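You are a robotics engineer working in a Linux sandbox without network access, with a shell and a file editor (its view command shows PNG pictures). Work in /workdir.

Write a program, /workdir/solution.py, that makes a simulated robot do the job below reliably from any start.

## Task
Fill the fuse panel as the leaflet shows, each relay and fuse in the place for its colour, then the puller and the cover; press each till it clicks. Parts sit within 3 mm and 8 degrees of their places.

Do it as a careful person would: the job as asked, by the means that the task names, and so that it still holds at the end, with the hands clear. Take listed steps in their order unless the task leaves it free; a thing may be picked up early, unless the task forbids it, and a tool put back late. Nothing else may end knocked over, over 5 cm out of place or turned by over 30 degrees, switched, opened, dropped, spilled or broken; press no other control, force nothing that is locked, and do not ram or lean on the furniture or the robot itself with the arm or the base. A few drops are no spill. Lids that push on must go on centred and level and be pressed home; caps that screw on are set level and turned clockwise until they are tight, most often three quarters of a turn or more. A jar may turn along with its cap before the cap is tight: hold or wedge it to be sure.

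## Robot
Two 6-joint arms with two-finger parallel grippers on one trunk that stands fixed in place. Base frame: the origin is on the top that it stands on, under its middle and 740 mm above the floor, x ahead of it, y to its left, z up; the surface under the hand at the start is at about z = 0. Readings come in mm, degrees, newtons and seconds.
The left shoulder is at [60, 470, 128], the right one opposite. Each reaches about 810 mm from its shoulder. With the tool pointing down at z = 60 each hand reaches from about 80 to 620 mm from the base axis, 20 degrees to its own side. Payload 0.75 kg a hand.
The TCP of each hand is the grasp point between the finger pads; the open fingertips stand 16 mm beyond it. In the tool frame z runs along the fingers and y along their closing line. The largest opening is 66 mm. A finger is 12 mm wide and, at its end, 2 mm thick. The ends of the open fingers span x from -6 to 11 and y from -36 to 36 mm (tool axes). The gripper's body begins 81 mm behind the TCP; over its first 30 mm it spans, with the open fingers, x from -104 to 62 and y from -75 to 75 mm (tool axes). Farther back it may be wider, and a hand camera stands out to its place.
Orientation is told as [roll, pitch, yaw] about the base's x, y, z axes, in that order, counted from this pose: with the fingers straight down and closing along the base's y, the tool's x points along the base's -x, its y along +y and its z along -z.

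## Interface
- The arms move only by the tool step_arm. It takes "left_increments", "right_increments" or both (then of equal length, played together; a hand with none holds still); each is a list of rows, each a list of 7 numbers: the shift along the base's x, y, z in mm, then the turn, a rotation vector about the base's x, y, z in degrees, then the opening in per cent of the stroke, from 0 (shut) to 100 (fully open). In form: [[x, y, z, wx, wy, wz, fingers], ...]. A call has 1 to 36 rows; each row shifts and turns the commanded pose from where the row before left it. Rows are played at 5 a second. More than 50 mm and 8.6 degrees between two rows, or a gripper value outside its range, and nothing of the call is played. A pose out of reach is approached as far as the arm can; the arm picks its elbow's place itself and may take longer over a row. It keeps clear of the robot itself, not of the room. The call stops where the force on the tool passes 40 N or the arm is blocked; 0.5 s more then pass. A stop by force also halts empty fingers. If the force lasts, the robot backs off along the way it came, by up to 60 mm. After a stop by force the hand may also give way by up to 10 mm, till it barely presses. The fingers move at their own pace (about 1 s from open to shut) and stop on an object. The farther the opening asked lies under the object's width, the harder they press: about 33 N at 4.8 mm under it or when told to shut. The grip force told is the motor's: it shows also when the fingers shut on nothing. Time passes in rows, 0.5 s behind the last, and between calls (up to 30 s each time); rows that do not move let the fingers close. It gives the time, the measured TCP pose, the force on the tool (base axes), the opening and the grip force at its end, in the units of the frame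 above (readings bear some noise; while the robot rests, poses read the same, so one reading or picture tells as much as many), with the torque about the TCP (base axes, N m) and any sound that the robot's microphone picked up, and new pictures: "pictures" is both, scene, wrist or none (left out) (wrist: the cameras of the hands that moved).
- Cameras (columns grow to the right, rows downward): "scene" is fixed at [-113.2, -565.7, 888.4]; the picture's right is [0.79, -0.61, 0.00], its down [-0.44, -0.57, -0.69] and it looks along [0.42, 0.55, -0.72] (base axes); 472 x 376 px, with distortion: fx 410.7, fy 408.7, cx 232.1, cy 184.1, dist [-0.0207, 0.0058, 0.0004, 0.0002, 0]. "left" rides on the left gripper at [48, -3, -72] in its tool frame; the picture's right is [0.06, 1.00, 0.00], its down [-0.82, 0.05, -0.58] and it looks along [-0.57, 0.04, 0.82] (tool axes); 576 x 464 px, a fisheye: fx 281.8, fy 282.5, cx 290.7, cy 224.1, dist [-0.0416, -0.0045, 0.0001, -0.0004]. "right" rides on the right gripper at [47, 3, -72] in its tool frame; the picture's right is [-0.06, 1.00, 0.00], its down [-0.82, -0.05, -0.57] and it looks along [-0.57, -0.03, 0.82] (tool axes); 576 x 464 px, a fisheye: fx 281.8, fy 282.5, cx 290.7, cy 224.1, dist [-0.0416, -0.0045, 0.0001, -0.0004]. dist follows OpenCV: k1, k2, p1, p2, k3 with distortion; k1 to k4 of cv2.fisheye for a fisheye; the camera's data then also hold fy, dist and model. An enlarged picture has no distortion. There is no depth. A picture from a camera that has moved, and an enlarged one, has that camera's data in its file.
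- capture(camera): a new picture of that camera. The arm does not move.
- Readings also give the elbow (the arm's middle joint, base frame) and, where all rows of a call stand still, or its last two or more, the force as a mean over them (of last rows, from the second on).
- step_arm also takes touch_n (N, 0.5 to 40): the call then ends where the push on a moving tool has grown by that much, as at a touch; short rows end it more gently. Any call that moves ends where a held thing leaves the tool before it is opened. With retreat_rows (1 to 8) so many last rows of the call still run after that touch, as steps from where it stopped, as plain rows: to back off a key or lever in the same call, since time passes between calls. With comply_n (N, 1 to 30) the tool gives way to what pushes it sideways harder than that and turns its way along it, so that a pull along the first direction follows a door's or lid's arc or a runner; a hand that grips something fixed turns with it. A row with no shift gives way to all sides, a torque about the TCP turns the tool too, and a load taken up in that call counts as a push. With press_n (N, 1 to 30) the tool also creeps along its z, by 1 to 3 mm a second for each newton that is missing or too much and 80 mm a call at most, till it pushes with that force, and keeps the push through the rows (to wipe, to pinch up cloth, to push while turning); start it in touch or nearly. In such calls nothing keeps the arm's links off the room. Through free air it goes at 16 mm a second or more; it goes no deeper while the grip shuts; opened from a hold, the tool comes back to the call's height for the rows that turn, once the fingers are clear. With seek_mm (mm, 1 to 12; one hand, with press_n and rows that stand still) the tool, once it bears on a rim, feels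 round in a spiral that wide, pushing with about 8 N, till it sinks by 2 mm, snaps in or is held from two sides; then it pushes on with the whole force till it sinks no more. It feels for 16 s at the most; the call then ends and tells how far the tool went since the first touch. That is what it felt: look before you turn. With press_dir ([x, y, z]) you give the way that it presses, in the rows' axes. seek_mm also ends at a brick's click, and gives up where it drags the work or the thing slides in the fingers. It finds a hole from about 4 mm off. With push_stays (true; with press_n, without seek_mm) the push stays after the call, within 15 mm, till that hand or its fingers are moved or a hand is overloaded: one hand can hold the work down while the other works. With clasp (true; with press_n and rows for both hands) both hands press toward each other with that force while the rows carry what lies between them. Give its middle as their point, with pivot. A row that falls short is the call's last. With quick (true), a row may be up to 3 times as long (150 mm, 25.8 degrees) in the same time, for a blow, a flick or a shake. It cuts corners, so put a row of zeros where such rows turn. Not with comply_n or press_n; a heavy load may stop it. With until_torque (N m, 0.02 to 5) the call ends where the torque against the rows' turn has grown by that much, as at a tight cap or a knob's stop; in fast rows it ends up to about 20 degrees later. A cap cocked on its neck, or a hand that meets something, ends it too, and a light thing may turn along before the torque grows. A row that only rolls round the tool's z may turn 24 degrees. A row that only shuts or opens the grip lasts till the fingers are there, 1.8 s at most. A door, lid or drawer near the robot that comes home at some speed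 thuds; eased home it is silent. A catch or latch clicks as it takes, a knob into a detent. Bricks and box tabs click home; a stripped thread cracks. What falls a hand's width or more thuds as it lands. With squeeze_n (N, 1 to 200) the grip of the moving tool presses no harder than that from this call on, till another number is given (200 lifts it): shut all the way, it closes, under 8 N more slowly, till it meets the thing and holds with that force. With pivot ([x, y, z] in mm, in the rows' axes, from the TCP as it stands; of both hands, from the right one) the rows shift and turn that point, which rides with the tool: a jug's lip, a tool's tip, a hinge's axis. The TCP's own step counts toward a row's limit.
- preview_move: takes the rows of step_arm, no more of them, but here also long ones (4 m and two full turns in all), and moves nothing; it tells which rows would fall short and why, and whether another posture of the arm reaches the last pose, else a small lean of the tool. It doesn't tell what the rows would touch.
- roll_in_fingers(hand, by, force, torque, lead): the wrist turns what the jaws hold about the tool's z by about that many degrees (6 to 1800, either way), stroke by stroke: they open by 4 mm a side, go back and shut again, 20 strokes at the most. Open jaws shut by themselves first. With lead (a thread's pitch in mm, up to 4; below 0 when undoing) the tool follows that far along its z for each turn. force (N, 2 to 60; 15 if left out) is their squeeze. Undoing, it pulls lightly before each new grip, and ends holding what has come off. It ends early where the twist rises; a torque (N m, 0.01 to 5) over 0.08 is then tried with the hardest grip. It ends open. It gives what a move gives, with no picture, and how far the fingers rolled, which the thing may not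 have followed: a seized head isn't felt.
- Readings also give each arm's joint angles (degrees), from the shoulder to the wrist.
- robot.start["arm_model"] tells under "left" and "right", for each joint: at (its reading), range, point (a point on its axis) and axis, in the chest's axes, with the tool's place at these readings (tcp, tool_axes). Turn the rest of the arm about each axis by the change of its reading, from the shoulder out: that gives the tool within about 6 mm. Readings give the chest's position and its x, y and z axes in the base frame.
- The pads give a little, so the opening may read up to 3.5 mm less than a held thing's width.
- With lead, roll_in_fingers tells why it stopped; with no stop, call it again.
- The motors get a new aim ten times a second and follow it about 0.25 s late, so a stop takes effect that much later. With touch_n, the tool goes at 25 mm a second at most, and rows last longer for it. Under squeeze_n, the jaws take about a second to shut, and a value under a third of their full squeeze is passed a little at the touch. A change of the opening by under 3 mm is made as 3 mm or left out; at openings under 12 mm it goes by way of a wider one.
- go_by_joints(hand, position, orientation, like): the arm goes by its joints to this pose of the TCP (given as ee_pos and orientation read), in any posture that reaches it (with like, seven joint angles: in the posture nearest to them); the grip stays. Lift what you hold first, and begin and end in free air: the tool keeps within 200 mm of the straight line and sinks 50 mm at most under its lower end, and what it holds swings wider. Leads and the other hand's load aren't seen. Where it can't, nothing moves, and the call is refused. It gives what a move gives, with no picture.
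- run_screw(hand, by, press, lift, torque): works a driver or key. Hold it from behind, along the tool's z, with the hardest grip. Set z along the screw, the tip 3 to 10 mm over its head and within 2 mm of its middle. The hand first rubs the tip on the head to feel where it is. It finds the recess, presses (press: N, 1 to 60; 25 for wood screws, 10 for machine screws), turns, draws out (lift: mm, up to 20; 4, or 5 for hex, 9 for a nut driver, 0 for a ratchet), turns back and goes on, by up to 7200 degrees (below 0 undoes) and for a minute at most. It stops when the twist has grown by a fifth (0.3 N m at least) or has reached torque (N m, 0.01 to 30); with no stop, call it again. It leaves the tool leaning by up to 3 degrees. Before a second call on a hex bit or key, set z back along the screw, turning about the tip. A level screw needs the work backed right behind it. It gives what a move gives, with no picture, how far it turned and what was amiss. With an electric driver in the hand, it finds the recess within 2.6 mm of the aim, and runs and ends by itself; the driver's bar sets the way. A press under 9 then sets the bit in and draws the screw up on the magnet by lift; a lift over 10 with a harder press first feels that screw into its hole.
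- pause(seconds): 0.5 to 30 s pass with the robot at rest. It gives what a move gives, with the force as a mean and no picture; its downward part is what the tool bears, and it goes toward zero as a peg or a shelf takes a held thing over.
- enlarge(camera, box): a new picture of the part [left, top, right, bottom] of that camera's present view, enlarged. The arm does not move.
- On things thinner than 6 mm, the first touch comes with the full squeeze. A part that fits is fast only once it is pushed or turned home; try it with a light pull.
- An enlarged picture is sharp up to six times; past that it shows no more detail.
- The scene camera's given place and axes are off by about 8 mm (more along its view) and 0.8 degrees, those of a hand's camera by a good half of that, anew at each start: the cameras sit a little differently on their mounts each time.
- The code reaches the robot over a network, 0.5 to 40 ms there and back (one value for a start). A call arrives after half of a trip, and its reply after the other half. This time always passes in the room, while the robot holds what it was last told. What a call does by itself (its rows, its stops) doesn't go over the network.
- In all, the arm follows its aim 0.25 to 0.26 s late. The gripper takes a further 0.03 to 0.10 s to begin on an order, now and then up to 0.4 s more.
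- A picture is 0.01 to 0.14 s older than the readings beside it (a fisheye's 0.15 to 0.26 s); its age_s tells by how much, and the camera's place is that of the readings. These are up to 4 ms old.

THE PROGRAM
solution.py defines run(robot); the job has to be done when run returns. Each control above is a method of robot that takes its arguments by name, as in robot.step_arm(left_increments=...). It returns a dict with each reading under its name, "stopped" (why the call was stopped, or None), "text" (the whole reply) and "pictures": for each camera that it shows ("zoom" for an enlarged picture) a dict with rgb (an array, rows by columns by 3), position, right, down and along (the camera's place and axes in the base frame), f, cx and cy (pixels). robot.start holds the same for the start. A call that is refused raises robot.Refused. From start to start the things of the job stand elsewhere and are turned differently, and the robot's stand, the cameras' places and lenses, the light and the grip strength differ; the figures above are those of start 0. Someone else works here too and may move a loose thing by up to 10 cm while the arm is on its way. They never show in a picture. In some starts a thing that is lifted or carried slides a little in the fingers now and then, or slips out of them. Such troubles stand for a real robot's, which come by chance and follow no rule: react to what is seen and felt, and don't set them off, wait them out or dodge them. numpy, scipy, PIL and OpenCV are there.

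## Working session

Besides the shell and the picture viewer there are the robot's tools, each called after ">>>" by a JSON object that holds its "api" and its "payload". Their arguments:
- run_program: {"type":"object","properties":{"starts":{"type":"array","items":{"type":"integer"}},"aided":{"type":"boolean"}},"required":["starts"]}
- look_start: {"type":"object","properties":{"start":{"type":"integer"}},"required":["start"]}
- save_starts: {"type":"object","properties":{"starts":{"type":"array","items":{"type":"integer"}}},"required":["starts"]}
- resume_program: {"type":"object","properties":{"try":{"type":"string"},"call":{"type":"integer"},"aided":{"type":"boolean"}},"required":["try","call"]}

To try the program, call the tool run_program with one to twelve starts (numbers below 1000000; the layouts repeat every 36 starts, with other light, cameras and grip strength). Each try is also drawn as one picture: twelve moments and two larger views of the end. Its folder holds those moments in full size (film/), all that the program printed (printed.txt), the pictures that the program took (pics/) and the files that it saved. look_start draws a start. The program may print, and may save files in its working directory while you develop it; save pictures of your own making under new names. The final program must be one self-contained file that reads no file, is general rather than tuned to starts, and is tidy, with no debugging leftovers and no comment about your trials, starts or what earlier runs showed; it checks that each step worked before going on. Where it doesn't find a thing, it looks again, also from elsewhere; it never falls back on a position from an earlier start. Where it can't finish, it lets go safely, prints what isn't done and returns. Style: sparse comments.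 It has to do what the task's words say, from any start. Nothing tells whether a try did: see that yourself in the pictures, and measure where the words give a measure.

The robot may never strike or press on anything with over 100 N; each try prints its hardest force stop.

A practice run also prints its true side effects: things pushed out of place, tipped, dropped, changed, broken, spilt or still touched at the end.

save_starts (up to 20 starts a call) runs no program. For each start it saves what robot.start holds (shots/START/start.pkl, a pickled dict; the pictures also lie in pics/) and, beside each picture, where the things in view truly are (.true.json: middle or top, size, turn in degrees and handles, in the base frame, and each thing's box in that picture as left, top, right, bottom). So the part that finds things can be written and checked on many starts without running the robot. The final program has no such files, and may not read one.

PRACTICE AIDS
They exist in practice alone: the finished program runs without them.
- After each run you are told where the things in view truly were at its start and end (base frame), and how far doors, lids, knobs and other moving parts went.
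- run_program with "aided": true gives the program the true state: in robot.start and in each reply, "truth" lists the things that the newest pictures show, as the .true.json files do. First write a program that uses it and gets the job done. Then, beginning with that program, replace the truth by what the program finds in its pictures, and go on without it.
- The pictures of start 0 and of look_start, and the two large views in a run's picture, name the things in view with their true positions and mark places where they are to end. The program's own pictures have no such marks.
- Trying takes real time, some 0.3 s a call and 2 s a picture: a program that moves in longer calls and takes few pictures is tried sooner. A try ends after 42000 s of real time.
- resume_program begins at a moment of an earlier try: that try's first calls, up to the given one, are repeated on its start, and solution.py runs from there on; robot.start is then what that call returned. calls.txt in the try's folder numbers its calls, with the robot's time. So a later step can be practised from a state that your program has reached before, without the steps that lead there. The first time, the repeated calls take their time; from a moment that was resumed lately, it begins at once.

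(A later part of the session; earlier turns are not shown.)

```bash
cd /workdir; cat src/50_scene.py src/55_map.py src/60_find.py
```

```text
# ---------------------------------------------------------------- colours

BENCH = np.array([172.0, 138.0, 95.0])
HUES = {  # hue, its tolerance, least saturation; with the picture balanced on the bench's colour
    'red': (357, 13, 0.25), 'yellow': (56, 13, 0.25), 'green': (130, 30, 0.18),
    'teal': (180, 18, 0.3), 'blue': (218, 16, 0.45), 'purple': (275, 25, 0.22)}


def hsv(rgb):
    return cv2.cvtColor(np.asarray(rgb, np.float32) / 255, cv2.COLOR_RGB2HSV).transpose(2, 0, 1)


def bench_gain(rgb):
    hue, sat, value = hsv(rgb)
    wood = (hue > 15) & (hue < 48) & (sat > 0.3) & (sat < 0.7) & (value > 0.25)
    return BENCH / np.median(rgb[wood], 0) if wood.mean() > 0.02 else np.ones(3)


def ramp(x, low, high):
    return np.clip((x - low) / (high - low), 0, 1)


def likeness(view, colour):
    """From 0 to 1 for each pixel."""
    hue, sat, value = view.tones
    if colour == 'wood':
        return ramp(np.abs(hue - 35), 12, 9) * ramp(sat * value, 0.13, 0.17) * ramp(sat, 0.72, 0.66) * ramp(value, 0.26, 0.32)
    if colour == 'black':
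        return ramp(value, 0.52, 0.44) * ramp(sat * value, 0.11, 0.07)
    if colour == 'grey':
        return ramp(value, 0.28, 0.38) * ramp(sat, 0.22, 0.14)
    if colour == 'orange':
        return ramp(hue, 9, 13) * ramp(hue - 14 * ramp(sat, 0.6, 1), 30, 27) * ramp(sat, 0.25, 0.35) * ramp(value, 0.2, 0.3)
    centre, tolerance, least = HUES[colour]
    off = np.abs((hue - centre + 180) % 360 - 180)
    return ramp(off, 1.3 * tolerance, 0.8 * tolerance) * ramp(sat, least - 0.06, least + 0.06) * ramp(value, 0.12, 0.2)


def blobs(weights, least):
    count, _, stats, centres = cv2.connectedComponentsWithStats((weights > 0.5).astype(np.uint8))
    return centres[1:][stats[1:, 4] >= least].reshape(-1, 2)


# ---------------------------------------------------------------- the panel as the yardstick for both arms

def align(view, points, pixels, guess, cov):
    """The pose near the guess that puts these points on these pixels, and its uncertainty."""
    at, info = guess, np.linalg.inv(cov)
    for _ in range(6):
        now = view.project(apply(at, points)).ravel()
        jac = np.array([view.project(apply(at @ from_twist(d), points)).ravel() - now for d in np.eye(6) * 1e-4]).T / 1e-4
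        normal = jac.T @ jac / 4 + info
        at = at @ from_twist(np.linalg.solve(normal, jac.T @ (pixels.ravel() - now) / 4 - info @ twist(inv(guess) @ at)))
    return at, np.linalg.inv(normal)


def sway(tool, at, mm, degrees):
    """The uncertainty of a thing's pose that comes of the tool's."""
    carry = adjoint(inv(at) @ tool)
    return carry @ spread(mm, degrees) @ carry.T


def spot_panel(view, tool):
    """A first pose of the panel, from its row of coloured labels."""
    labels = np.array([[-53, y, DECK] for kind, _, _, y in SOCKETS if kind == 'fuse'])
    pixels = {c: blobs(cv2.GaussianBlur(likeness(view, c), (0, 0), 1.2) * 1.3, 8) for c in set(FUSE_COLOURS)}
    places = {c: view.ground(p, DECK) for c, p in pixels.items()}
    best = []
    for (i, a), (j, b) in itertools.combinations(enumerate(FUSE_COLOURS), 2):
        for p, q in itertools.product(places[a], places[b]) if j - i in (2, 3, 4) else ():
            if abs(np.linalg.norm(p - q) / 22 / (j - i) - 1) < 0.25:
                gaps = [np.linalg.norm(places[c] - p - (q - p) * (k - i) / (j - i), axis=1) for k, c in enumerate(FUSE_COLOURS)]
                matches = [(k, g.argmin()) for k, g in enumerate(gaps) if len(g) and g.min() < 6]
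                if len(matches) > len(best):
                    r = axes(EZ, np.cross(p - q, EZ))
                    best, guess = matches, pose(r, p - r @ labels[i])
    if len(best) < 5:
        return None
    return align(view, labels[[k for k, _ in best]], np.array([pixels[FUSE_COLOURS[k]][n] for k, n in best]),
                 guess, sway(tool, guess, 12, 3) + spread([20, 20, 0.1], [0.1, 0.1, 5]))


def calibrate(arms, sights, panel, settled):
    """The joint offsets, and until it is settled the panel's place, that explain the sights of the panel."""
    prior = np.r_[np.tile([1, 1.2, 1.5, 2.5, 1.2, 3], 2) * DEG, np.array([200, 200, 1]) * (1e-6 if settled else 1)]
    for _ in range(3):
        normal = np.diag(prior ** -2.0)
        pull = -normal @ np.r_[arms[0].offsets, arms[1].offsets, 0, 0, 0]
        for arm, q, tool, cov in sights:
            seen, model = panel @ tool, arm.chain(q + arm.offsets)[0]
            miss = np.r_[seen[:3, 3] - model[:3, 3], rotvec(seen[:3, :3] @ model[:3, :3].T)]
            carry = adjoint(shift(*-seen[:3, 3]) @ panel)
            jac, k = np.zeros((6, 15)), 6 * arms.index(arm)
            jac[:, k:k + 6] = arm.jacobian(q + arm.offsets)
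            jac[:, 12:] = -carry[:, [0, 1, 5]]
            info = np.linalg.inv(carry @ cov @ carry.T + spread(1.3, 0.35))
            normal += jac.T @ info @ jac
            pull += jac.T @ info @ miss
        d = np.linalg.solve(normal, pull)
        for k, arm in enumerate(arms):
            arm.offsets = arm.offsets + d[6 * k:6 * k + 6]
        panel = panel @ from_twist(np.r_[d[12:14], 0, 0, 0, d[14]])
    return panel


# ---------------------------------------------------------------- what stands in the way

CORNER, EXTENT, CELL = np.array([-80, -740]), np.array([840, 1520]), 4
LEAFLET_SLOPE = np.tan(60 * DEG)


def wireframe(vertices, step):
    """Points along the edges of a convex solid."""
    pairs = {pair for face in ConvexHull(vertices).simplices for pair in itertools.combinations(sorted(face), 2)}
    return np.concatenate([np.linspace(vertices[i], vertices[j], int(np.linalg.norm(vertices[i] - vertices[j]) / step) + 2)
                           for i, j in sorted(pairs)])


def thinned(points, step):
    return points[np.unique(np.rint(points / step), axis=0, return_index=True)[1]]


CUBE_FRAME = wireframe(corners(box((0, 1), (0, 1), (0, 1))), 0.1)
FINGER_FRAMES = [wireframe(FINGER, 2), wireframe(KNUCKLE, 6)]
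FINGER_POINTS = np.concatenate([thinned(FINGER_FRAMES[0][FINGER_FRAMES[0][:, 2] > -8], 1.5),
                                thinned(np.concatenate(FINGER_FRAMES), 6)])
PALM_POINTS = thinned(np.concatenate([wireframe(corners(b + [[-4], [4]]), 12) for b in PALM]), 9)
PALM_POINTS = PALM_POINTS[PALM_POINTS[:, 2] > -160]


def finger_points(opening, points=FINGER_POINTS):
    return np.concatenate([(points + [0, opening / 2, 0]) * [1, side, 1] for side in (1, -1)])


def hand_points(opening):
    return np.concatenate([finger_points(opening), PALM_POINTS])


def carried(tools, points):
    """The points as each of the poses holds them."""
    tools = np.asarray(tools, np.float32)
    return np.asarray(points, np.float32) @ tools[..., :3, :3].swapaxes(-1, -2) + tools[..., None, :3, 3]


def block_points(at, b):
    return apply(at, b[0] + CUBE_FRAME * (b[1] - b[0]))


def block_solids(blocks):
    return [box_planes(b) @ inv(at) for at, b in blocks]


def silhouette(view, clouds, grow=0):
    """The pixels that convex clouds of points cover."""
    mask = np.zeros(view.rgb.shape[:2], np.uint8)
    for points in clouds:
        points = points[apply(inv(view.at), points)[:, 2] > 4]
        if len(points) > 2:
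            hull = cv2.convexHull(np.clip(view.project(points) * 4, -30000, 30000).astype(np.int32))
            cv2.fillConvexPoly(mask, hull, 1, shift=2)
    return cv2.dilate(mask, np.ones((2 * grow + 1,) * 2, np.uint8)) > 0


def shade(view, blocks, grow=0.0):
    """The pixels that boxes cover, each grown by so many mm."""
    return silhouette(view, [block_points(at, b + [[-grow], [grow]]) for at, b in blocks])


def grid(z):
    x, y = np.meshgrid(*(c + np.arange(CELL / 2, e, CELL) for c, e in zip(CORNER, EXTENT)), indexing='ij')
    return np.stack([x, y, np.full_like(x, z)], -1)


def seen_on(view, image, points):
    """The image's values at the points, zero outside it."""
    pixels = view.project(points)
    col, row = np.moveaxis(np.clip(np.rint(pixels), 0, view.size - 1).astype(int), -1, 0)
    return image[row, col] * view.holds(pixels)


def square(cells):
    return np.ones((cells, cells), np.uint8)


class Clutter:
    """Heights of unknown things: a column ends where views show the bench or a known thing behind it."""

    LEVELS = np.array([0, 12, 24, 36, 50, 65, 80, 100, 130])

    def __init__(self):
        self.clear, self.seen = np.zeros((2, len(self.LEVELS) - 1, *(EXTENT // CELL)), np.float32)

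    def carve(self, view, blocks, weight=1):
        clear = (likeness(view, 'wood') > 0.5) | shade(view, blocks, 3)
        for k, z in enumerate(self.LEVELS[:-1]):
            state = seen_on(view, view.open * (1 + clear), grid(z + 1))
            self.clear[k] += weight * (state == 2)
            self.seen[k] += weight * (state > 0)

    def beyond(self):
        """Wide areas that are not bench: the floor, the leaflets, the robot's feet."""
        strange = cv2.blur((self.clear[0] <= 0.45 * self.seen[0]).astype(np.float32), (5, 5)) > 0.4
        return cv2.morphologyEx(strange.astype(np.uint8), cv2.MORPH_OPEN, square(31)) > 0

    def heights(self, shoulders):
        beyond, cells = self.beyond(), grid(0)
        x = cells[..., 0]
        leaflet = beyond & (x > 440) & (~beyond & (x > 440) & (x < 480)).any(0)
        z = self.LEVELS[np.cumprod(self.clear <= 0.26 * self.seen, 0).sum(0)].astype(np.float32)
        z = cv2.morphologyEx(z * (cv2.dilate(beyond.astype(np.uint8), square(5)) == 0), cv2.MORPH_OPEN, square(3))
        outside = cv2.erode(beyond.astype(np.uint8), square(41)) > 0
        z = np.select([leaflet, outside, beyond], [np.cumsum(leaflet, 0) * CELL * LEAFLET_SLOPE, 600, 55], z)
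        foot = np.min([np.linalg.norm((cells - p)[..., :2], axis=-1) for p in shoulders], 0)
        mast = np.linalg.norm(cells, axis=-1)
        z = np.select([foot < 75, foot < 102, foot < 125, mast < 50, (mast < 75) | (x < 20)], [200, 25, 0, 600, 0], z)
        z = cv2.dilate(z.astype(np.float32), square(3))
        return np.repeat(np.repeat(z, CELL, 0), CELL, 1)


class Relief:
    """Heights over the bench in cells of 1 mm, from boxes set on a ground."""

    def __init__(self, blocks, ground=None):
        self.z, self.widened = np.zeros(EXTENT, np.float32) if ground is None else ground.copy(), {}
        for at, b in blocks:
            ends = apply(at, corners(b))[:, :2] - CORNER
            (i0, j0), (i1, j1) = np.clip([ends.min(0), ends.max(0) + 1], 0, EXTENT).astype(int)
            x, y = np.arange(i0, i1)[:, None] + CORNER[0] + 0.5, np.arange(j0, j1) + CORNER[1] + 0.5
            low, high = -1e3, 1e3
            for a, b_, c, d in box_planes(b) @ inv(at):
                z = -(a * x + b_ * y + d) / (c if abs(c) > 1e-6 else 1e-6)
                low, high = (low, np.minimum(high, z)) if c > -1e-6 else (np.maximum(low, z), high)
            self.z[i0:i1, j0:j1] = np.maximum(self.z[i0:i1, j0:j1], np.where(high > low, high, 0))

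    def under(self, points, margin=0):
        """The greatest height within the margin of each point."""
        if margin not in self.widened:
            disc = cv2.getStructuringElement(cv2.MORPH_ELLIPSE, (2 * margin + 1,) * 2)
            self.widened[margin] = cv2.dilate(self.z, disc if margin < 8 else square(2 * margin + 1))
        i = np.clip((points[..., 0] - CORNER[0]).astype(np.int32), 0, EXTENT[0] - 1)
        j = np.clip((points[..., 1] - CORNER[1]).astype(np.int32), 0, EXTENT[1] - 1)
        return self.widened[margin][i, j]

    def gap(self, points, margin=0):
        """The least height of each cloud of points over what lies within the margin."""
        return (points[..., 2] - self.under(points, margin)).min(-1)


# ---------------------------------------------------------------- finding things

def plan_view(views, colour, z):
    """How far the views agree on a colour, for each cell of a level."""
    points = grid(z)
    seen = sum(seen_on(view, view.open, points) for view in views)
    return (sum(seen_on(view, view.open * likeness(view, colour), points) for view in views) / (seen + 0.3)).astype(np.float32)


def rectangles(image, size, rim, allowed, count):
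    """The best places of a rectangle that is filled in the image and has an empty rim: (score, pose)."""
    reach = int((np.hypot(*size) / 2 + rim) / CELL) + 1
    offsets = np.stack(np.meshgrid(*[np.arange(-reach, reach + 1) * CELL] * 2, indexing='ij'), -1)
    yaws, scores = np.arange(0, 180, 4), []
    for yaw in yaws:
        out = (np.abs(offsets @ about(2, yaw * DEG)[:2, :2]) - np.array(size) / 2).max(-1)
        inner, outer = ramp(out, 2, -2), ramp(out, 0, 4) * (out < rim)
        scores.append(cv2.filter2D(image, -1, (inner / inner.sum() - outer / outer.sum()).astype(np.float32)))
    best, found = np.max(scores, 0) * allowed, []
    for _ in range(count):
        cell = np.unravel_index(best.argmax(), best.shape)
        yaw = yaws[np.argmax([score[cell] for score in scores])]
        found.append((best[cell], pose(about(2, yaw * DEG), grid(0)[cell])))
        best[np.linalg.norm(grid(0) - grid(0)[cell], axis=-1) < max(size) * 0.7] = 0
    return found


KINDS = {'black': 'cube', 'grey': 'cube', 'purple': 'slim', 'teal': 'slim',
         'orange': 'fuse', 'yellow': 'fuse', 'blue': 'fuse', 'green': 'fuse', 'red': 'fuse'}
LATTICE = np.array(list(itertools.product(np.linspace(-0.5, 0.5, 4), repeat=3)))
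QUARTER_TURNS = Rotation.create_group('O').as_matrix().round()


def size_of(kind):
    return BODY[kind][1] - BODY[kind][0]


def colour_evidence(view, colour, panel, large, seated):
    """For each pixel: 1 where it shows a loose part of this colour, below 0 where none can be, 0 where that is unknown."""
    like, fixed = likeness(view, colour), shade(view, [b for thing in (panel, *large) for b in thing.blocks()], 1.5)
    doubt = ~view.open | shade(view, [b for thing in seated for b in thing.blocks()], 1.5)
    if colour == 'black':
        doubt |= shade(view, [b for thing in (panel, *large) if thing.kind != 'carrier' for b in thing.blocks()], 1.5)
    elif colour == 'grey':
        doubt |= fixed
    else:
        doubt |= shade(view, [(panel.at, box((-62, -44), 180, (DECK - 1, DECK + 1)))], 1) & (like > 0.3)
    others = sum(likeness(view, c) for c in HUES if c != colour) > 0.5
    return np.where(doubt, 0, like - (1 - like) * np.select([others, fixed], [0.15, 0.7], 1)).astype(np.float32)


def spots(view, evidence, kind, least=0.3):
    """Patches in the evidence that are about as large as such a part: mask, place on the bench, area in parts."""
    width, thick, height = size_of(kind)
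    per_mm = view.f[0] / (view.at[2, 3] - thick)
    mask = cv2.morphologyEx((evidence > 0.1).astype(np.uint8), cv2.MORPH_CLOSE, square(int(1.5 * per_mm) + 1))
    mask = cv2.morphologyEx(mask, cv2.MORPH_OPEN, square(int((10 if kind == 'cube' else 3) * per_mm) + 1))
    count, labels, stats, centres = cv2.connectedComponentsWithStats(mask)
    found = []
    for k in np.flatnonzero(stats[:, 4] > 20)[1:]:
        place = view.ground(centres[k], 0.7 * thick)
        patch = view.rays(centres[k] + [[0, 0], [1, 0], [0, 1]]) * np.linalg.norm(place - view.at[:3, 3])
        area = stats[k, 4] * np.linalg.norm(np.cross(*(patch[1:] - patch[0]))) / (width * height)
        if least < area < 3.2:
            found.append((labels == k, place, area))
    return found


def enclosed(view, sums, size, r, p):
    """The evidence within the outlines of boxes (rotations r, middles p), from its sums along the rows."""
    signs = np.array(list(itertools.product((-1, 1), repeat=3)))
    ends = view.project(signs * size / 2 @ r.swapaxes(1, 2) + p[:, None])
    eye = np.einsum('nji,nj->ni', r, view.at[:3, 3] - p)
    total, steps = np.zeros(len(r)), (np.arange(8)[:, None] + 0.5) / 8
    for k, (a, sign) in itertools.product(range(3), enumerate(signs)):
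        if sign[k] < 0:
            i, j, b = (k + 1) % 3, (k + 2) % 3, a + (4 >> k)
            facing = (eye[:, i] * sign[i] > size[i] / 2) * 1 - (eye[:, j] * sign[j] > size[j] / 2)
            way = ends[:, b] - ends[:, a]
            col, row = np.moveaxis(np.clip(ends[:, a, None] + steps * way[:, None] + 0.5, 0, view.size - 1).astype(int), -1, 0)
            total -= sign[i] * sign[j] * facing * sums[row, col].mean(1) * way[:, 1]
    return total


def box_poses(view, evidence, patch, size, terrain, level):
    """Poses of a box resting on the terrain whose outline fills the patch, the best first: (score, pose)."""
    rng = np.random.default_rng(0)
    near = cv2.dilate(patch.astype(np.uint8), square(9)) > 0
    sums = np.cumsum(np.where(near, evidence, np.minimum(evidence, 0)), 1)
    centre = np.mean(np.nonzero(patch), 1)[::-1]

    def gap(r, p):
        return terrain.gap(LATTICE * size @ r.swapaxes(1, 2) + p[:, None])

    def score(r, p):
        height = gap(r, p)
        return (enclosed(view, sums, size, r, p) / patch.sum() - 0.04 * np.maximum(-1.5 - height, 0)
                - 0.008 * np.maximum(height - 2, 0))

    if level:
        r = (about(2, np.arange(0, 180, 5) * DEG)[:, None] @ [np.eye(3), about(0, np.pi / 2), about(1, np.pi / 2)]).reshape(-1, 3, 3)
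    else:
        r = Rotation.random(2500, 0).as_matrix()
    z = np.full(len(r), size.min() / 2)
    for _ in range(3):
        p = view.ground(np.tile(centre, (len(r), 1)), z[:, None])
        z = z - np.clip(gap(r, p), -8, 8)
    best = np.argsort(-score(r, p))[:8 if level else 40]
    r, p = r[best], p[best]
    for step in (1, 0.7, 0.5, 0.35, 0.25, 0.15, 0.1):
        d = rng.standard_normal((len(r), 40, 6)) * step * np.r_[2.5, 2.5, 2, np.array([not level, not level, 0.6]) * 8 * DEG]
        d[:, 0] = 0
        rs = Rotation.from_rotvec(d[..., 3:].reshape(-1, 3)).as_matrix() @ np.repeat(r, 40, 0)
        ps = (p[:, None] + d[..., :3]).reshape(-1, 3)
        scores = score(rs, ps)
        best = scores.reshape(-1, 40).argmax(1) + 40 * np.arange(len(r))
        r, p, scores = rs[best], ps[best], scores[best]
    found = []
    for k in np.argsort(-scores):
        if all(np.abs(np.abs(r[k].T @ at[:3, :3]) * size - np.diag(size)).max() > 5 for _, at in found):
            found.append((scores[k], pose(r[k], p[k])))
    return found[:1 if level else 5]


def turned_alike(kind, at, within=3.5):
    """The poses in which a part's body takes up the same room as in this one."""
    size, middle = size_of(kind), shift(*BODY[kind].mean(0))
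    turns = [r for r in QUARTER_TURNS if np.abs(np.abs(r) @ size - size).max() < within]
    return [at @ middle @ pose(r) @ inv(middle) for r in turns if kind in KEYED or r[0, 0] > 0]


def fit_part(view, evidence, patch, kind, terrain):
    """The part that a patch shows: a fit of its shape, and how well its outline fills the patch."""
    size, middle, options = size_of(kind), shift(*BODY[kind].mean(0)), []
    for level in (True, False):
        for filled, at in box_poses(view, evidence, patch, size, terrain, level):
            cov = sway(at, at @ inv(middle), 1, 3) if not level else sway(shift(*at[:3, 3]), at @ inv(middle), [1, 1, 2], [1, 1, 3])
            fit = Fit(BARE[kind], at @ inv(middle), cov, [view], view.fingers(), floor=0.03, searches=0)
            options.append((filled + fit.score + 0.06 * level, filled, fit.at, level))
        if options[0][1] > 0.9 and fit.share > 0.85:
            break
    _, filled, at, level = max(options, key=lambda option: option[0])
    fits = [Fit(SHAPES[kind], guess, sway(shift(*guess[:3, 3]), guess, 1, [1, 1, 2] if level else 3), [view], view.fingers(),
                floor=0.03, searches=0) for guess in turned_alike(kind, at)]

    def merit(fit):
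        sunk = -terrain.gap(apply(fit.at, [[0, 0, 2 - BLADE]]))
        return fit.support - 2 * max(sunk, 0) * (fit.at[2, 2] < 0.97 or fit.at[2, 3] < 10)

    fits.sort(key=merit, reverse=True)
    best = fits[0]
    best.lead = merit(best) - max(merit(fit) for fit in fits if fit.at[:3, 2] @ best.at[:3, 2] < 0.5)
    return best, filled
```

```bash
cd /workdir; cat src/70_plan.py src/80_job.py; for f in tools/build.sh tools/rec.py tools/dev.py tools/data.py exp/d1.py exp/t3.py exp/t4.py; do echo "#### $f"; cat $f; done
```

```text
# ---------------------------------------------------------------- planning

SIGHT = unit([-np.tan(8 * DEG), 0, 1])  # in the tool's axes: the middle of what the fingers leave in view


def upright(x, y, z, heading=0, slant=0):
    """The tool pointing down, or slanted towards its heading."""
    return pose(about(2, heading * DEG) @ about(1, -slant * DEG) @ DOWN, (x, y, z))


def vantage(arm, target, distance, relief, unlike=()):
    """A pose for a close look at a point, unlike the lines of sight used before, and its cost."""
    headings, slants = np.array(list(itertools.product(range(-180, 180, 15), (0, 10, 20, 30, 40)))).T
    tools = np.tile(np.eye(4), (len(slants), 1, 1))
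    tools[:, :3, :3] = about(2, headings * DEG) @ about(1, -slants * DEG) @ DOWN
    tools[:, :3, 3] = target - tools[:, :3, :3] @ (arm.mount[:3, 3] + distance * SIGHT)
    sights = tools[:, :3, :3] @ SIGHT
    ray = target + [0, 0, 3] - sights[:, None] * np.arange(25, 100, 4)[:, None]
    cost = slants / 10 + np.abs(headings) / 60 + 3 * (relief.gap(ray, 8) < 0)
    cost += np.maximum(6 - arm.room(tools), 0) * 4 + 50 * (relief.gap(carried(tools, hand_points(FULL_OPENING)), 12) < 10)
    for sight in unlike:
        cost += 12 * ramp(lean(sights, sight), 25, 10)
    return tools[cost.argmin()], cost.min()


def route(arm, tool, relief, points):
    """A joint path to a pose that keeps the points, which ride with the tool, above all things."""
    goal, here, options = arm.solve(tool), arm.true(), []
    least = min(arm.room_at(goal), arm.room_at(arm.q), 2) - 2
    for floor in (0, 70, 100, 130, 170, 220):
        up, over = (raised(arm, t, floor) for t in (here, tool))
        for middle in (arm.swing(over, up), arm.line(arm.true(over), 26, up)):
            if np.abs(np.diff([up, *middle], axis=0)).max() > 15 * DEG:
                continue
            rise = arm.line(arm.true(up)) if np.abs(up - arm.q).max() > 0.1 * DEG else np.zeros((0, 6))
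            sink = arm.line(tool, 20, over) if np.abs(over - goal).max() > 0.1 * DEG else np.zeros((0, 6))
            tools = arm.true(np.array([up, *middle]))
            away = np.minimum(*(np.linalg.norm(tools[:, :2, 3] - t[:2, 3], axis=1) for t in (here, tool)))
            clouds = carried(tools, points)
            spare = np.where(away > 25, relief.gap(clouds, 14) - 22, relief.gap(clouds, 5) - 6).min()
            spare = min(spare, 10 * (arm.room_at(middle).min() - least))
            options.append((spare, np.concatenate([rise, middle, sink])))
            if spare >= 0:
                return options[-1][1]
    return max(options, key=lambda option: option[0])[1] if options else arm.swing(goal)


def raised(arm, tool, floor):
    """Joint angles for the pose lifted towards a height, as far as the arm has room."""
    lifts = np.linspace(0, max(0, floor - tool[2, 3]), 12)
    q = arm.solve([shift(z=z) @ tool for z in lifts])
    room = arm.room_at(q)
    return q[np.cumprod(room >= min(room[0], 0)).sum() - 1]


# ---------------------------------------------------------------- the job

SURVEY = (  # x, y, z, heading, slant of the left and the right hand
    ((360, 470, 280, 10, -10), (360, -150, 250, 15, -3)), ((170, 310, 280, 0, -15), (170, -90, 280, -5, -10)),
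    ((380, 330, 280, 25, -10), (260, -220, 280, 0, -10)), ((360, 150, 250, -15, -3), (170, -310, 280, 0, -15)),
    ((170, 90, 280, 5, -10), (380, -330, 280, -25, -10)))


class Job:
    def __init__(self, robot):
        self.body = Body(robot)
        self.arms = self.body.arms
        self.panel = self.cover = None
        self.carriers, self.loose, self.seated, self.sights, self.hints = [], [], [], [], []
        self.ground = np.zeros(EXTENT, np.float32)
        for arm in self.arms:
            view = HandView(robot.start['pictures'][arm.hand], arm)
            view.at = arm.mount
            fit = Fit(finger_shape(FULL_OPENING), np.eye(4), sway(arm.mount, np.eye(4), [3, 3, 5], [.3, .3, .5]), [view], floor=0.03)
            if fit.share > 0.6:
                arm.mount = inv(fit.at) @ arm.mount
            self.body.glide(arm, arm.q)

    # ---- what is where

    def things(self):
        return [thing for thing in (self.panel, self.cover, *self.carriers, *self.seated, *self.loose) if thing]

    def blocks(self, without=()):
        return [block for thing in self.things() if thing not in without for block in thing.blocks()]

    def relief(self, without=()):
        return Relief(self.blocks(without), self.ground)

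    def sight(self, view, guess, cov, screens=(), least=300):
        """Fits the panel in a view; if that is good, keeps it for the calibration and gives the panel's seeming pose."""
        seated = block_solids(block for thing in self.seated for block in thing.blocks())
        fit = Fit(SHAPES['panel'], guess, cov, [view], [*view.fingers(), *placed(guess @ inv(self.panel.at), seated), *screens]
                  if self.panel else view.fingers())
        if fit.share < 0.7 or fit.count < least:
            return None
        if fit.count >= 300:
            self.sights.append((view.arm, view.q, inv(fit.at) @ view.tool(), fit.cov))
        return fit.at

    def register(self, view, screens=()):
        """Corrects the view and its arm by the panel, if enough of that shows."""
        arm, tool = view.arm, view.tool()
        seen = self.sight(view, self.panel.at, sway(tool, self.panel.at, 3, 0.8), screens, 130)
        if seen is None:
            return False
        tool = self.panel.at @ inv(seen) @ tool
        arm.correct(view.q, tool)
        view.at = tool @ arm.mount
        return True

    def survey(self):
        """Looks over the whole bench."""
        body, views = self.body, []
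        for arm in self.arms:
            arm.grip = FULL_OPENING
            arm.correct()
        body.play({arm: arm.line(shift(z=np.clip(240 - arm.true()[2, 3], 0, 60)) @ arm.true()) for arm in self.arms})
        for pair in SURVEY:
            body.play({arm: arm.swing(arm.solve(upright(*p))) for arm, p in zip(self.arms, pair)}, rest=1)
            views += [body.look(arm) for arm in self.arms]
        if self.panel is None:
            views += self.find_panel(views)
        for view in views:
            view.at = view.arm.true(view.q) @ view.arm.mount
        self.find_large_things(views)
        self.clutter, self.loose = Clutter(), []
        for view in views:
            self.clutter.carve(view, self.blocks())
        self.ground = self.clutter.heights([arm.shoulder for arm in self.arms])
        for arm in self.arms:
            self.park(arm)
        return views

    def find_panel(self, views):
        """Places the panel and calibrates both arms on it; gives the further views that this took."""
        def spot(view):
            guess = spot_panel(view, view.tool())
            return guess and self.sight(view, *guess)

        found = [at for at in map(spot, views) if at is not None]
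        if not found:
            raise Trouble('the panel is not in sight')
        level = pose(axes(EZ, found[0][:3, 0]), found[0][:3, 3] * [1, 1, 0])
        panel, more = calibrate(self.arms, self.sights, level, False), []
        for arm, other, side in ((*self.arms, 1), (*self.arms[::-1], -1)):
            self.body.play({other: other.swing(other.solve(upright(260, -side * 330, 250)))})
            for dx, heading, slant in ((-70, -40 * side, 10), (10, 10 * side, -5), (-30, -80 * side, 5)):
                poses = [upright(panel[0, 3] + dx, panel[1, 3] + side * dy, 175, heading, slant) for dy in range(20, 250, 20)]
                poses = [tool for tool in poses if arm.room(tool) > 6]
                if poses:
                    self.body.play({arm: arm.swing(arm.solve(poses[0]))}, rest=1)
                    more.append(self.body.look(arm))
                    self.sight(more[-1], panel, sway(more[-1].tool(), panel, 5, 1.5))
        self.panel = Thing('panel', 'black', calibrate(self.arms, self.sights, panel, False))
        return more

    def find_large_things(self, views):
        cells = grid(0)
        allowed = (Relief(self.panel.blocks()).under(cells, 20) == 0) & (cells[..., 0] > 120) & (cells[..., 0] < 580)
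        self.carriers = []
        for score, at in rectangles(plan_view(views, 'grey', 16), (168, 100), 12, allowed, 2):
            if score > 0.55:
                fit = Fit(SHAPES['carrier'], at, spread([3, 3, 0.3], [0.1, 0.1, 2]), views)
                self.carriers.append(Thing('carrier', 'grey', fit.at))
        covers = [(score, Fit(SHAPES['cover'], at, spread([4, 4, 0.5], [0.1, 0.1, 4]), views, floor=0.025))
                  for score, at in rectangles(plan_view(views, 'black', 72), (60, 12), 14, allowed, 4)]
        score, fit = max(covers, key=lambda found: found[0] + found[1].share)
        self.cover = Thing('cover', 'clear', fit.at) if score + fit.share > 0.85 else None

    # ---- moving

    def go(self, arm, tool, load=None, rest=0):
        """To a pose in free air, above whatever lies between; load: more points that ride with the tool."""
        points = hand_points(max(arm.grip, arm.opening))
        path = route(arm, tool, self.relief(), points if load is None else np.r_[points, load])
        self.move(arm, path, rest)

    def move(self, arm, path, rest=0):
        stopped = self.body.play({arm: path}, rest)
        if stopped:
            raise Trouble(f'the {arm.hand} hand {stopped}')

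    def park(self, arm):
        arm.correct()
        self.go(arm, upright(260, np.sign(arm.shoulder[1]) * 330, 200))
#### tools/build.sh
#!/bin/bash
# build.sh [extra files]: src -> solution.py (+ dev extras)
cd /workdir && cat src/[0-9]*.py "$@" > solution.py && python3 -c "import ast;ast.parse(open('/workdir/solution.py').read())" && wc -l solution.py
#### tools/rec.py


# ---- development recorder
import pickle as _pickle, time as _time
class Recorder:
    def __init__(s, robot):
        s._r, s.start, s.Refused, s.log, s.t0 = robot, robot.start, robot.Refused, [], _time.time()
        s.f = open('log.pks', 'wb'); _pickle.dump(dict(name='start', reply=s.start), s.f); s.n = 0; s.tag = None; s.spent = 0
    def __getattr__(s, name):
        if name.startswith('_'): raise AttributeError(name)
        def call(**kw):
            t = _time.time(); r = getattr(s._r, name)(**kw); s.n += 1; s.spent += _time.time() - t
            _pickle.dump(dict(name=name, kw=kw, reply=r, tag=s.tag, n=s.n), s.f); s.f.flush(); s.tag = None
            return r
        return call
#### tools/dev.py
import glob, pickle, sys, time
for _f in sorted(glob.glob('/workdir/src/[0-9]*.py')): exec(compile(open(_f).read(),_f,'exec'))
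np.set_printoptions(precision=2,suppress=True,linewidth=170)
def load(run): return pickle.load(open(glob.glob('/workdir/runs/%03d_*/log.pkl'%run)[0],'rb'))
def overlay(view,fit=None,i=0,scale=1,gain=1.0,text=''):
    im=np.clip(255*(view.rgb/255.)**(1/gain),0,255).astype(np.uint8); im=cv2.resize(im,None,fx=scale,fy=scale,interpolation=cv2.INTER_CUBIC)
    for f in (fit if isinstance(fit,(list,tuple)) else [fit]):
        if f is not None and hasattr(f,'seen'):
            s=f.seen
            for u,g,v in zip(s['u'],s['good'],s['view']):
                if v==i: cv2.circle(im,tuple(np.rint(((u+.5)*scale-.5)*16).astype(int)),14,(0,255,0) if g else (255,0,255),-1,cv2.LINE_AA,4)
    cv2.putText(im,text,(3,14),0,.5,(255,255,0),1,cv2.LINE_AA)
    return im
def sheet(ims,out='/workdir/v/a.png',cols=3,size=None):
    if size: ims=[cv2.resize(i,None,fx=size/max(i.shape[:2]),fy=size/max(i.shape[:2]),interpolation=cv2.INTER_AREA) for i in ims]
    h=max(i.shape[0] for i in ims);w=max(i.shape[1] for i in ims); M=np.zeros((h*((len(ims)+cols-1)//cols),w*min(cols,len(ims)),3),np.uint8)
    for k,i in enumerate(ims): M[k//cols*h:k//cols*h+i.shape[0],k%cols*w:k%cols*w+i.shape[1]]=i
    cv2.imwrite(out,M[...,::-1])
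exec(open('/workdir/tools/calib.py').read())
def pks(run):
    out=[]; f=open(glob.glob(f'/workdir/runs/{run}*/log.pks')[0],'rb')
    while True:
        try: out.append(pickle.load(f))
        except Exception: return out
#### tools/data.py
exec(open('/workdir/tools/dev.py').read())
import types
def unpack(d,arms):
    a=arms[d['hand']]; v=HandView.__new__(HandView); View.__init__(v,d['picture'],d['at'],a.gain); v.arm,v.q,v.opening=a,d['q'],d['opening']; return v
def dataset(run):
    D=pickle.load(open(glob.glob(f'/workdir/runs/{run}/data.pkl')[0],'rb')); st=pickle.load(open(f'/workdir/runs/{run}/log.pks','rb'))['reply']
    arms={h:Arm(st,h) for h in HANDS}
    for h,a in arms.items(): a.__dict__.update(D['arms'][h])
    J=Job.__new__(Job); J.arms=list(arms.values()); J.panel=Thing('panel','black',D['panel']); J.carriers=[Thing('carrier','grey',c) for c in D['carriers']]; J.cover=Thing('cover','clear',D['cover']); J.loose=[]; J.seated=[]; J.sights=[]; J.hints=[]
    J.views=[unpack(v,arms) for v in D['survey']]; J.clutter=Clutter()
    for v in J.views: J.clutter.carve(v,J.blocks())
    J.ground=J.clutter.heights([a.shoulder for a in J.arms])
    T=[t for t in st['truth'] if t['name'] in('cube relay','slim relay','maxi fuse')]; col={tuple(t['centre']):s[:2] for t,s in zip(T,SOCKETS)}
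    for e in D['data']:
        t=e['truth']; e['kind'],e['colour']=col.get(tuple(t['centre']),('puller','cream') if 'puller' in t['name'] else ('cover','clear')); e['wide']=unpack(e['wide'],arms); e['zoom']=unpack(e['zoom'],arms)
    J.truth=[(s[:2],t) for t,s in zip(T,SOCKETS)]; J.alltruth=D['truth']
    return J,D['data']
RUNS=['018_start4','019_start0','019_start10','019_start11','019_start13']
#### exp/d1.py

def run(robot):
    np.set_printoptions(precision=1,suppress=True,linewidth=170)
    import pickle,types
    truth={}
    class R2(Recorder):
        def __getattr__(s,n):
            f=Recorder.__getattr__(s,n)
            def g(**k):
                r=f(**k); s.last=r
                for t in r.get('truth',()): truth[t['name'],tuple(t['centre'])]=t
                return r
            return g
    robot=R2(robot); J=Job(robot); b=J.body; data=[]
    _init=HandView.__init__
    def init(s,p,a): _init(s,p,a); s.picture=p
    HandView.__init__=init
    pack=lambda v:dict(picture=v.picture,at=v.at,hand=v.arm.hand,q=v.q,opening=v.opening)
    views=J.survey(); print(len(J.sights),J.panel.at[:2,3],[a.offsets/DEG for a in J.arms],[c.at[:2,3] for c in J.carriers],J.cover and J.cover.at[:2,3])
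    todo=[t for t in truth.values() if t['name'] in('cube relay','slim relay','maxi fuse','fuse puller','panel cover')]
    todo.sort(key=lambda t:-t['centre'][1]); last=None
    for t in todo:
        c=np.array(t['centre']); cover='cover' in t['name']; used=[]
        for k in range(3 if cover else 2 if t['tilt'] not in(0,90) or 'puller' in t['name'] or (t['foot_top_z'][1]>{'cube':29,'slim':16.5,'maxi':10}.get(t['name'][:4],99)) else 1):
            rel=J.relief(); opts=[(vantage(a,c+[0,0,25*cover],260 if cover else 200,rel,used),a) for a in J.arms]
            (T,cost),a=min(opts,key=lambda o:o[0][1]+np.linalg.norm(o[1].shoulder-c)/200); used.append(T[:3,:3]@SIGHT)
            if last not in(None,a): J.park(last)
            last=a; a.correct(); J.go(a,T,rest=1); v=b.look(a); reg=J.register(v); z=b.look(a,v.project(c+corners(box(*[200 if cover else 115]*2,10))))
            data.append(dict(truth=t,wide=pack(v),zoom=pack(z),reg=reg)); 
            if cost>4: print(t['name'],c,a.hand,'cost %.1f'%cost)
    pickle.dump(dict(data=data,survey=[pack(v) for v in views],truth=list(truth.values()),panel=J.panel.at,carriers=[c.at for c in J.carriers],cover=J.cover and J.cover.at,arms={a.hand:dict(mount=a.mount,gain=a.gain,offsets=a.offsets) for a in J.arms}),open('data.pkl','wb'))
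#### exp/t3.py
exec(open('/workdir/tools/data.py').read())
ims=[]; rows=[]
for run in (sys.argv[1:] or RUNS[1:]):
    J,data=dataset(run); large=J.carriers+[J.cover]
    terrain=Relief([(at,b+[[1.5,1.5,0],[-1.5,-1.5,0]]) for at,b in J.blocks()])
    for e in data:
        if e['kind'] in('cover','puller'): continue
        z=e['zoom']; t=e['truth']; c=np.array(t['centre']); t0=time.time()
        ev=colour_evidence(z,e['colour'],J.panel,large,[]); S=[s for s in spots(z,ev,e['kind']) if np.linalg.norm((s[1]-c)[:2])<30]
        if not S: print(run,e['colour'],c,'NO SPOT'); ims.append(overlay(z,text='NO '+e['colour'])); continue
        patch,place,area=min(S,key=lambda s:np.linalg.norm(s[1]-c)); f,filled=fit_part(z,ev,patch,e['kind'],terrain)
        mid=apply(f.at,[0,0,(HEIGHT[e['kind']]-BLADE)/2]); d=mid-c; tilt=np.arccos(np.abs(f.at[2,:3]).max())/DEG
        rows.append((area,filled,f.share,f.lead,tilt,*d,time.time()-t0))
        if np.abs(d-[J.panel.at[0,3]-315,0,0]).max()>4.5 or f.share<.6 or filled<.8 or f.lead<6 or tilt>4:
            print(run[4:],e['colour'],c,'area %.2f fill %.2f share %.2f lead %.0f tilt %.0f'%rows[-1][:5],d,e['reg'])
            im=overlay(z,f,text='%s %s'%(run[4:],e['colour'])); u=z.project(mid).astype(int).clip(110,z.size-110); im=im[u[1]-110:u[1]+110,u[0]-110:u[0]+110].copy(); cv2.putText(im,'%s %s'%(run[9:],e['colour']),(3,14),0,.5,(255,255,0)); ims.append(im)
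rows=np.array(rows); print(len(rows)); print(np.percentile(rows,[0,5,50,95,100],axis=0))
if ims: sheet(ims[:24],cols=6,size=250)
#### exp/t4.py
exec(open('/workdir/tools/data.py').read())
for run in RUNS[1:]:
    J,data=dataset(run); large=J.carriers+[J.cover]; terrain=Relief([(at,b+[[1.5,1.5,0],[-1.5,-1.5,0]]) for at,b in J.blocks()]); out={}
    for e in data:
        if e['kind'] in('cover','puller') or e['truth']['centre'][2] not in(4,8,14): continue
        z=e['zoom']; c=np.array(e['truth']['centre']); ev=colour_evidence(z,e['colour'],J.panel,large,[]); S=[s for s in spots(z,ev,e['kind']) if np.linalg.norm((s[1]-c)[:2])<30]
        if not S: print('NO',run,e['colour']); continue
        f,filled=fit_part(z,ev,min(S,key=lambda s:np.linalg.norm(s[1]-c))[0],e['kind'],terrain)
        out.setdefault(z.arm.hand,[]).append('%s%s:%.0f'%(e['colour'][:3],'*'*e['reg'],apply(f.at,[0,0,7])[2]-c[2]))
    for h in out: print(run,h,' '.join(out[h]))
```

```bash
cd /workdir; cat exp/m1.py; echo ------; cat exp/m2.py; ls runs exp
```

```text
TIP = np.array([3.1, 0, 16])
STIFFNESS = np.array([43, 265, 227, 10.4, 37, 10.4]) * 1000
def tool_at(x,y,z,yaw=0,tilt=0): return pose(about(2,yaw*DEG)@about(1,tilt*DEG)@DOWN,(x,y,z))
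def grasp(r,tip): return pose(r,np.asarray(tip)-r@TIP)
def tw(t): return twist(t)*[1,1,1,1/DEG,1/DEG,1/DEG]
class M:
    def __init__(s,robot):
        s.truth=robot.start['truth']; s.robot=robot=Recorder(robot); s.b=b=Body(robot); s.arms=list(b.arms.values()); s.S=panel_shape(); s.sights=[]; s.P=None; s.k=0
        for a in s.arms:
            v=b.look(a); v.at=a.mount
            f=Fit(finger_shape(66),np.eye(4),sway(a.mount,np.eye(4),[3,3,5],[.3,.3,.5]),[v],floor=.03); a.mount=inv(f.at)@a.mount
        views=[b.look(a) for a in s.arms]
        for a in s.arms: b.glide(a,a.q)
        L,R=s.arms
        b.play({a:a.line(shift(z=max(0,250-a.true()[2,3]))@a.true()) for a in (L,R)})
        for pl,pr in (((330,130,220,-20,0),(250,-350,250,0,0)),((240,60,200,20,0),(250,-350,250,0,0)),((250,380,250,0,0),(330,-80,220,20,0)),((250,380,250,0,0),(240,-30,200,-20,0))):
            b.play({L:L.swing(L.solve(tool_at(*pl))),R:R.swing(R.solve(tool_at(*pr)))},rest=1); views.append(b.look(L if pl[1]<300 else R))
        for v in views:
            tool=v.at@inv(v.arm.mount); g=spot_panel(v,tool)
            if g:
                f=Fit(s.S,g[0],g[1],[v],placed(tool,finger_solids(66)))
                if f.share>.7 and f.count>300: s.sights.append((v.arm,v.q,inv(f.at)@tool,f.cov)); P=f.at
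        s.P=calibrate(s.arms,s.sights,pose(axes(EZ,P[:3,0]),P[:3,3]*[1,1,0]),False); print(len(s.sights),tw(s.P),[a.offsets/DEG for a in s.arms])
        s.park(R)
    def park(s,a): s.go(a,tool_at(230,330 if a.hand=='left' else -300,200))
    def go(s,a,T,**kw):
        a.trim[:]=0; print('  go',a.hand,T[:3,3],'room %.0f'%a.room(T),s.b.play({a:a.swing(a.solve(T))},**kw))
    def dump(s,v,f,name):
        im=cv2.cvtColor(v.rgb,cv2.COLOR_RGB2BGR).copy()
        if f is not None and hasattr(f,'seen'):
            for u,g in zip(f.seen['u'],f.seen['good']): cv2.circle(im,tuple(np.rint(u*16).astype(int)),14,(0,255,0) if g else (255,0,255),-1,cv2.LINE_AA,4)
        s.k+=1; cv2.imwrite('m%02d_%s.png'%(s.k,name),im)
    def zoom(s,a,v,at,kind,pad=8):
        v.at=a.true()@a.mount; return s.b.look(a,v.project(apply(at,corners(BODY[kind]+[[-pad,-pad,-pad-BLADE],[pad]*3]))))
    def register(s,a,extra=()):
        v=s.b.look(a); tool=a.true(); f=Fit(s.S,s.P,sway(tool,s.P,3,.8),[v],placed(tool,finger_solids(a.opening))+list(extra)); s.dump(v,f,'panel')
        if f.share>.7 and f.count>200:
            T=s.P@inv(f.at)@tool; old=a.trim.copy(); a.trim=np.zeros(6); m=a.true(); a.trim=np.r_[T[:3,3]-m[:3,3],rotvec(T[:3,:3]@m[:3,:3].T)]; print('  reg %.2f %d trim'%(f.share,f.count),a.trim*[1,1,1,57,57,57])
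        return v
    def inhand(s,a,kind,guess,name):
        v=s.b.look(a); z=s.zoom(a,v,a.true()@guess,kind); z.at=a.mount
        f=Fit(part_shape(kind),guess,sway(np.eye(4),guess,[2,1,2],[2,4,2]),[z],finger_solids(s.width),floor=.03); s.dump(z,f,name); print('  inhand %.2f %d'%(f.share,f.count),tw(inv(guess)@f.at),'open',a.opening)
        return f.at
    def grip(s,a,mm,rows=1):
        a.grip=mm; return s.b.take(s.robot.step_arm(**{a.hand+'_increments':[[0]*6+[100*mm/66]]*rows}))
    def part(s,i,giver,taker):
        b=s.b; kind,colour,sx,sy=SOCKETS[i]; t=[t for t in s.truth if t['name'] in('cube relay','slim relay','maxi fuse')][i]; g,r=b.arms[giver],b.arms[taker]; print(kind,colour,t['centre'],t['yaw'])
        shape=part_shape(kind); c=np.array(t['centre']); size=BODY[kind][1]-BODY[kind][0]
        g.grip=66; s.go(g,tool_at(c[0]+5,c[1],95),rest=1); v=s.register(g); z=b.look(g,v.project(c+corners(box(70,70,20)))); best=None
        for yaw in range(0,360,90):
            W=pose(about(2,(t['yaw']+yaw)*DEG)@about(0,np.pi/2),c)@shift(z=-(HEIGHT[kind]-BLADE)/2)
            for k in range(4 if kind=='cube' else 2 if kind=='slim' else 1):
                W1=W@turn(EZ,k*(90 if kind=='cube' else 180)); f=Fit(shape,W1,sway(shift(*c),W1,[3,3,2],[1.5,1.5,4]),[z],floor=.03)
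                if f.count and (best is None or f.score>best.score): best=f
        s.dump(z,best,'lying'); W=best.at; print('  lying %.2f'%best.share,apply(W,[0,0,(HEIGHT[kind]-BLADE)/2]),W[2,:3])
        up=np.round(W[2,:3]); options=[]
        for flip in(1,-1):
            G=grasp(axes(-up,flip*EZ),[0,0,{'fuse':5.5}.get(kind,7)]-up*(np.abs(up)@size/2-{'fuse':1.2,'slim':2.5,'cube':10}[kind])); options.append((min(g.room(W@G),25)+flip,G))
        G=max(options,key=lambda o:o[0])[1]; s.width=abs(G[:3,1]@size); g.grip=s.width+9; T=W@G; above=T@shift(z=-(np.abs(up)@size+8))
        b.play({g:g.swing(g.solve(T@shift(z=-50)))}); v=s.register(g); z=s.zoom(g,v,W,kind)
        f=Fit(shape,W,sway(g.true(),W,2,.7),[z],placed(g.true(),finger_solids(g.opening)),floor=.03); s.dump(z,f,'lying2'); print('  lying2 %.2f'%f.share,tw(inv(W)@f.at)); W=f.at;T=W@G; above=T@shift(z=-(np.abs(up)@size+8))
        print('  lineup',b.line_up(g,above,T,1.2)[:3]); b.play({g:g.line(T,8)}); print('  at',tw(inv(T)@g.true()),g.force)
        s.grip(g,0); held=inv(g.true())@W; print('  gripped',g.opening,b.reply[g.hand+'_grip_force'])
        b.play({g:g.line(shift(z=110-T[2,3])@g.true())}); held=s.inhand(g,kind,inv(G),'giver')
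        side=1 if giver=='left' else -1
        upv=np.round(held[2,:3])*-1; Rh=np.c_[[0,side,1.],[0,-side,1.]]/2**.5  # giver side, taker side
        Hr=np.c_[Rh,np.cross(*Rh.T)]@np.c_[upv,EZ,np.cross(upv,EZ)].T; H=pose(Hr,[190,0,110]); depth={'fuse':12,'slim':10,'cube':11}[kind]
        Gr=grasp(axes(-EZ,-Hr.T@EX),[0,0,HEIGHT[kind]-depth]); thick=abs(Gr[:3,1]@size); r.grip=thick+10
        s.go(g,H@inv(held)); H=g.true()@held; s.go(r,H@Gr@shift(z=-depth-70)); b.play({r:r.line(H@Gr@shift(z=-depth-18))},rest=1)
        v=b.look(r); s.dump(v,None,'meet'); z=s.zoom(r,v,H,kind,12); scr=placed(g.true(),finger_solids(s.width))+placed(r.true(),finger_solids(r.opening))
        f=Fit(shape,H,sway(H,H,3,.8),[z],scr,floor=.03); s.dump(z,f,'meet'); print('  meet %.2f %d'%(f.share,f.count),tw(inv(H)@f.at)); H=f.at
        T=H@Gr; print('  lineup',b.line_up(r,T@shift(z=-depth-6),T,1.2)[:3]); b.play({r:r.line(T,8)}); print('  at',tw(inv(T)@r.true()),r.force)
        s.dump(b.look(g),None,'both'); s.grip(r,0); print('  gripped',r.opening,r.force,g.force); s.grip(g,s.width+10); b.play({g:g.line(g.true()@shift(z=-50))},rest=1); s.dump(b.look(g),None,'taken')
        s.width=thick; held=s.inhand(r,kind,inv(Gr),'taker'); s.park(g)
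        seat=s.P@shift(sx,sy,SOCKET_TOP)
        if kind=='fuse' and (seat@inv(held))[0,0]>0: held=held@turn(EZ,180)
        at=lambda h:seat@shift(z=h)@inv(held)
        b.play({r:r.line(shift(z=50)@r.true())}); s.go(r,at(90)); b.play({r:r.line(at(BLADE+14))},rest=1)
        scr=lambda:placed(r.true()@held,shape.solids)
        s.register(r,scr()); held=s.inhand(r,kind,held,'over')
        print('  lineup',b.line_up(r,at(BLADE+4),at(BLADE-5),.8)[:3]); s.register(r,scr()); show=lambda n:print('  ',n,tw(inv(seat)@r.true()@held),r.force,[l for l in b.reply['text'].split('\n') if not l.startswith(('left','right','chest','clock'))]); show('above')
        print('  lineup',b.line_up(r,at(BLADE+4),at(BLADE-5),.8)[:3]); b.play({r:r.line(at(BLADE-5),4)},rest=1); show('enter'); b.play({r:r.line(at(0),4)},rest=1); show('down'); s.dump(b.look(r),None,'down')
        for F in (8,14,20,26,32):
            q=r.solve(at(0)); aim=r.lead(q,0)+r.jacobian(q)[2]*-F/STIFFNESS
            b.take(s.robot.step_arm(**{r.hand+'_increments':r.rows([aim])+[[0]*7]})); show('press %d'%F)
            if 'click' in b.reply['text'] or b.reply['stopped']: break
        print(set(b.reply)-set(s.robot.start)); b.glide(r,r.q,0); s.dump(b.look(r),None,'pressed'); s.grip(r,thick+4); print('  opened',r.opening); b.play({r:r.line(shift(z=45)@r.true())},rest=1); v=s.register(r)
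        z=s.zoom(r,v,seat,kind); f=Fit(shape,seat,spread([1,1,4],2),[z],placed(s.P,s.S.solids)+placed(r.true(),finger_solids(r.opening)),floor=.03); s.dump(z,f,'seated'); print('  seated %.2f'%f.share,tw(inv(seat)@f.at))
        b.play({r:r.line(shift(z=60)@r.true())}); s.park(r)
def run(robot):
    np.set_printoptions(precision=1,suppress=True,linewidth=170); m=M(robot)
    m.part(10,'left','right'); m.part(4,'left','right')
------

STIFFNESS = np.array([43, 265, 227, 10.4, 37, 10.4]) * 1000
def run(robot):
    np.set_printoptions(precision=1,suppress=True,linewidth=170)
    import pickle
    start=pickle.load(open('/workdir/runs/016_start11/log.pks','rb'))['reply']; now=robot.start
    robot=Recorder(robot); robot.start=start; b=Body(robot); b.take(now); r=b.arms['right']; r.grip=19; b.glide(r,r.q)
    T=r.true(); r.grip=0; b.play({r:r.line(T@shift(x=-3.8,y=-1,z=30))},rest=4)
    show=lambda n:print(n,twist(inv(T)@r.true())*[1,1,1,57,57,57],r.force,b.reply['stopped'],[l for l in b.reply['text'].split('\n') if not l.startswith(('left','right','chest','clock'))])
    b.play({r:r.line(T@shift(x=-3.8,y=-1,z=44),4)},rest=1); show('touch'); q=r.q
    for F in (8,14,20,24,28,32,36,40,44):
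        aim=r.lead(q,0)+r.jacobian(q)[2]*-F/STIFFNESS
        b.take(robot.step_arm(right_increments=r.rows([aim])+[[0]*7])); show(F)
        if 'snap' in b.reply['text'] or b.reply['stopped']: print({k:v for k,v in b.reply.items() if not k.startswith(('left','right','chest','text','truth','pictures'))}); break
    b.look(r); b.glide(r,r.q); b.play({r:r.line(T)},rest=1); b.look(r)
exp:
arm_007_start10.pkl
arm_007_start13.pkl
arm_007_start2.pkl
armdata.py
armfit.py
base.py
calfinger.py
calpanel.py
calpanel2.py
calpanel3.py
calparts.py
cam.py
cov.py
d1.py
e1.py
e2.py
e3.py
e4.py
e5.py
kin.py
lead.py
lead2.py
lead3.py
leaf.py
m1.py
m2.py
panelP.pkl
poses4.pkl
sfm.pkl
sfm.py
t1.py
t2.py
t3.py
t4.py

runs:
002_start1
003_start0
004_start0
005_start0
006_start0
007_start10
007_start13
007_start2
007_start4
008_start11
008_start12
009_start12
010_start12
011_start12
012_start12
013_start12
013_start5
014_start11
015_start11
016_start11
017_start11
018_start4
019_start0
019_start10
019_start11
019_start12
019_start13
019_start5
```

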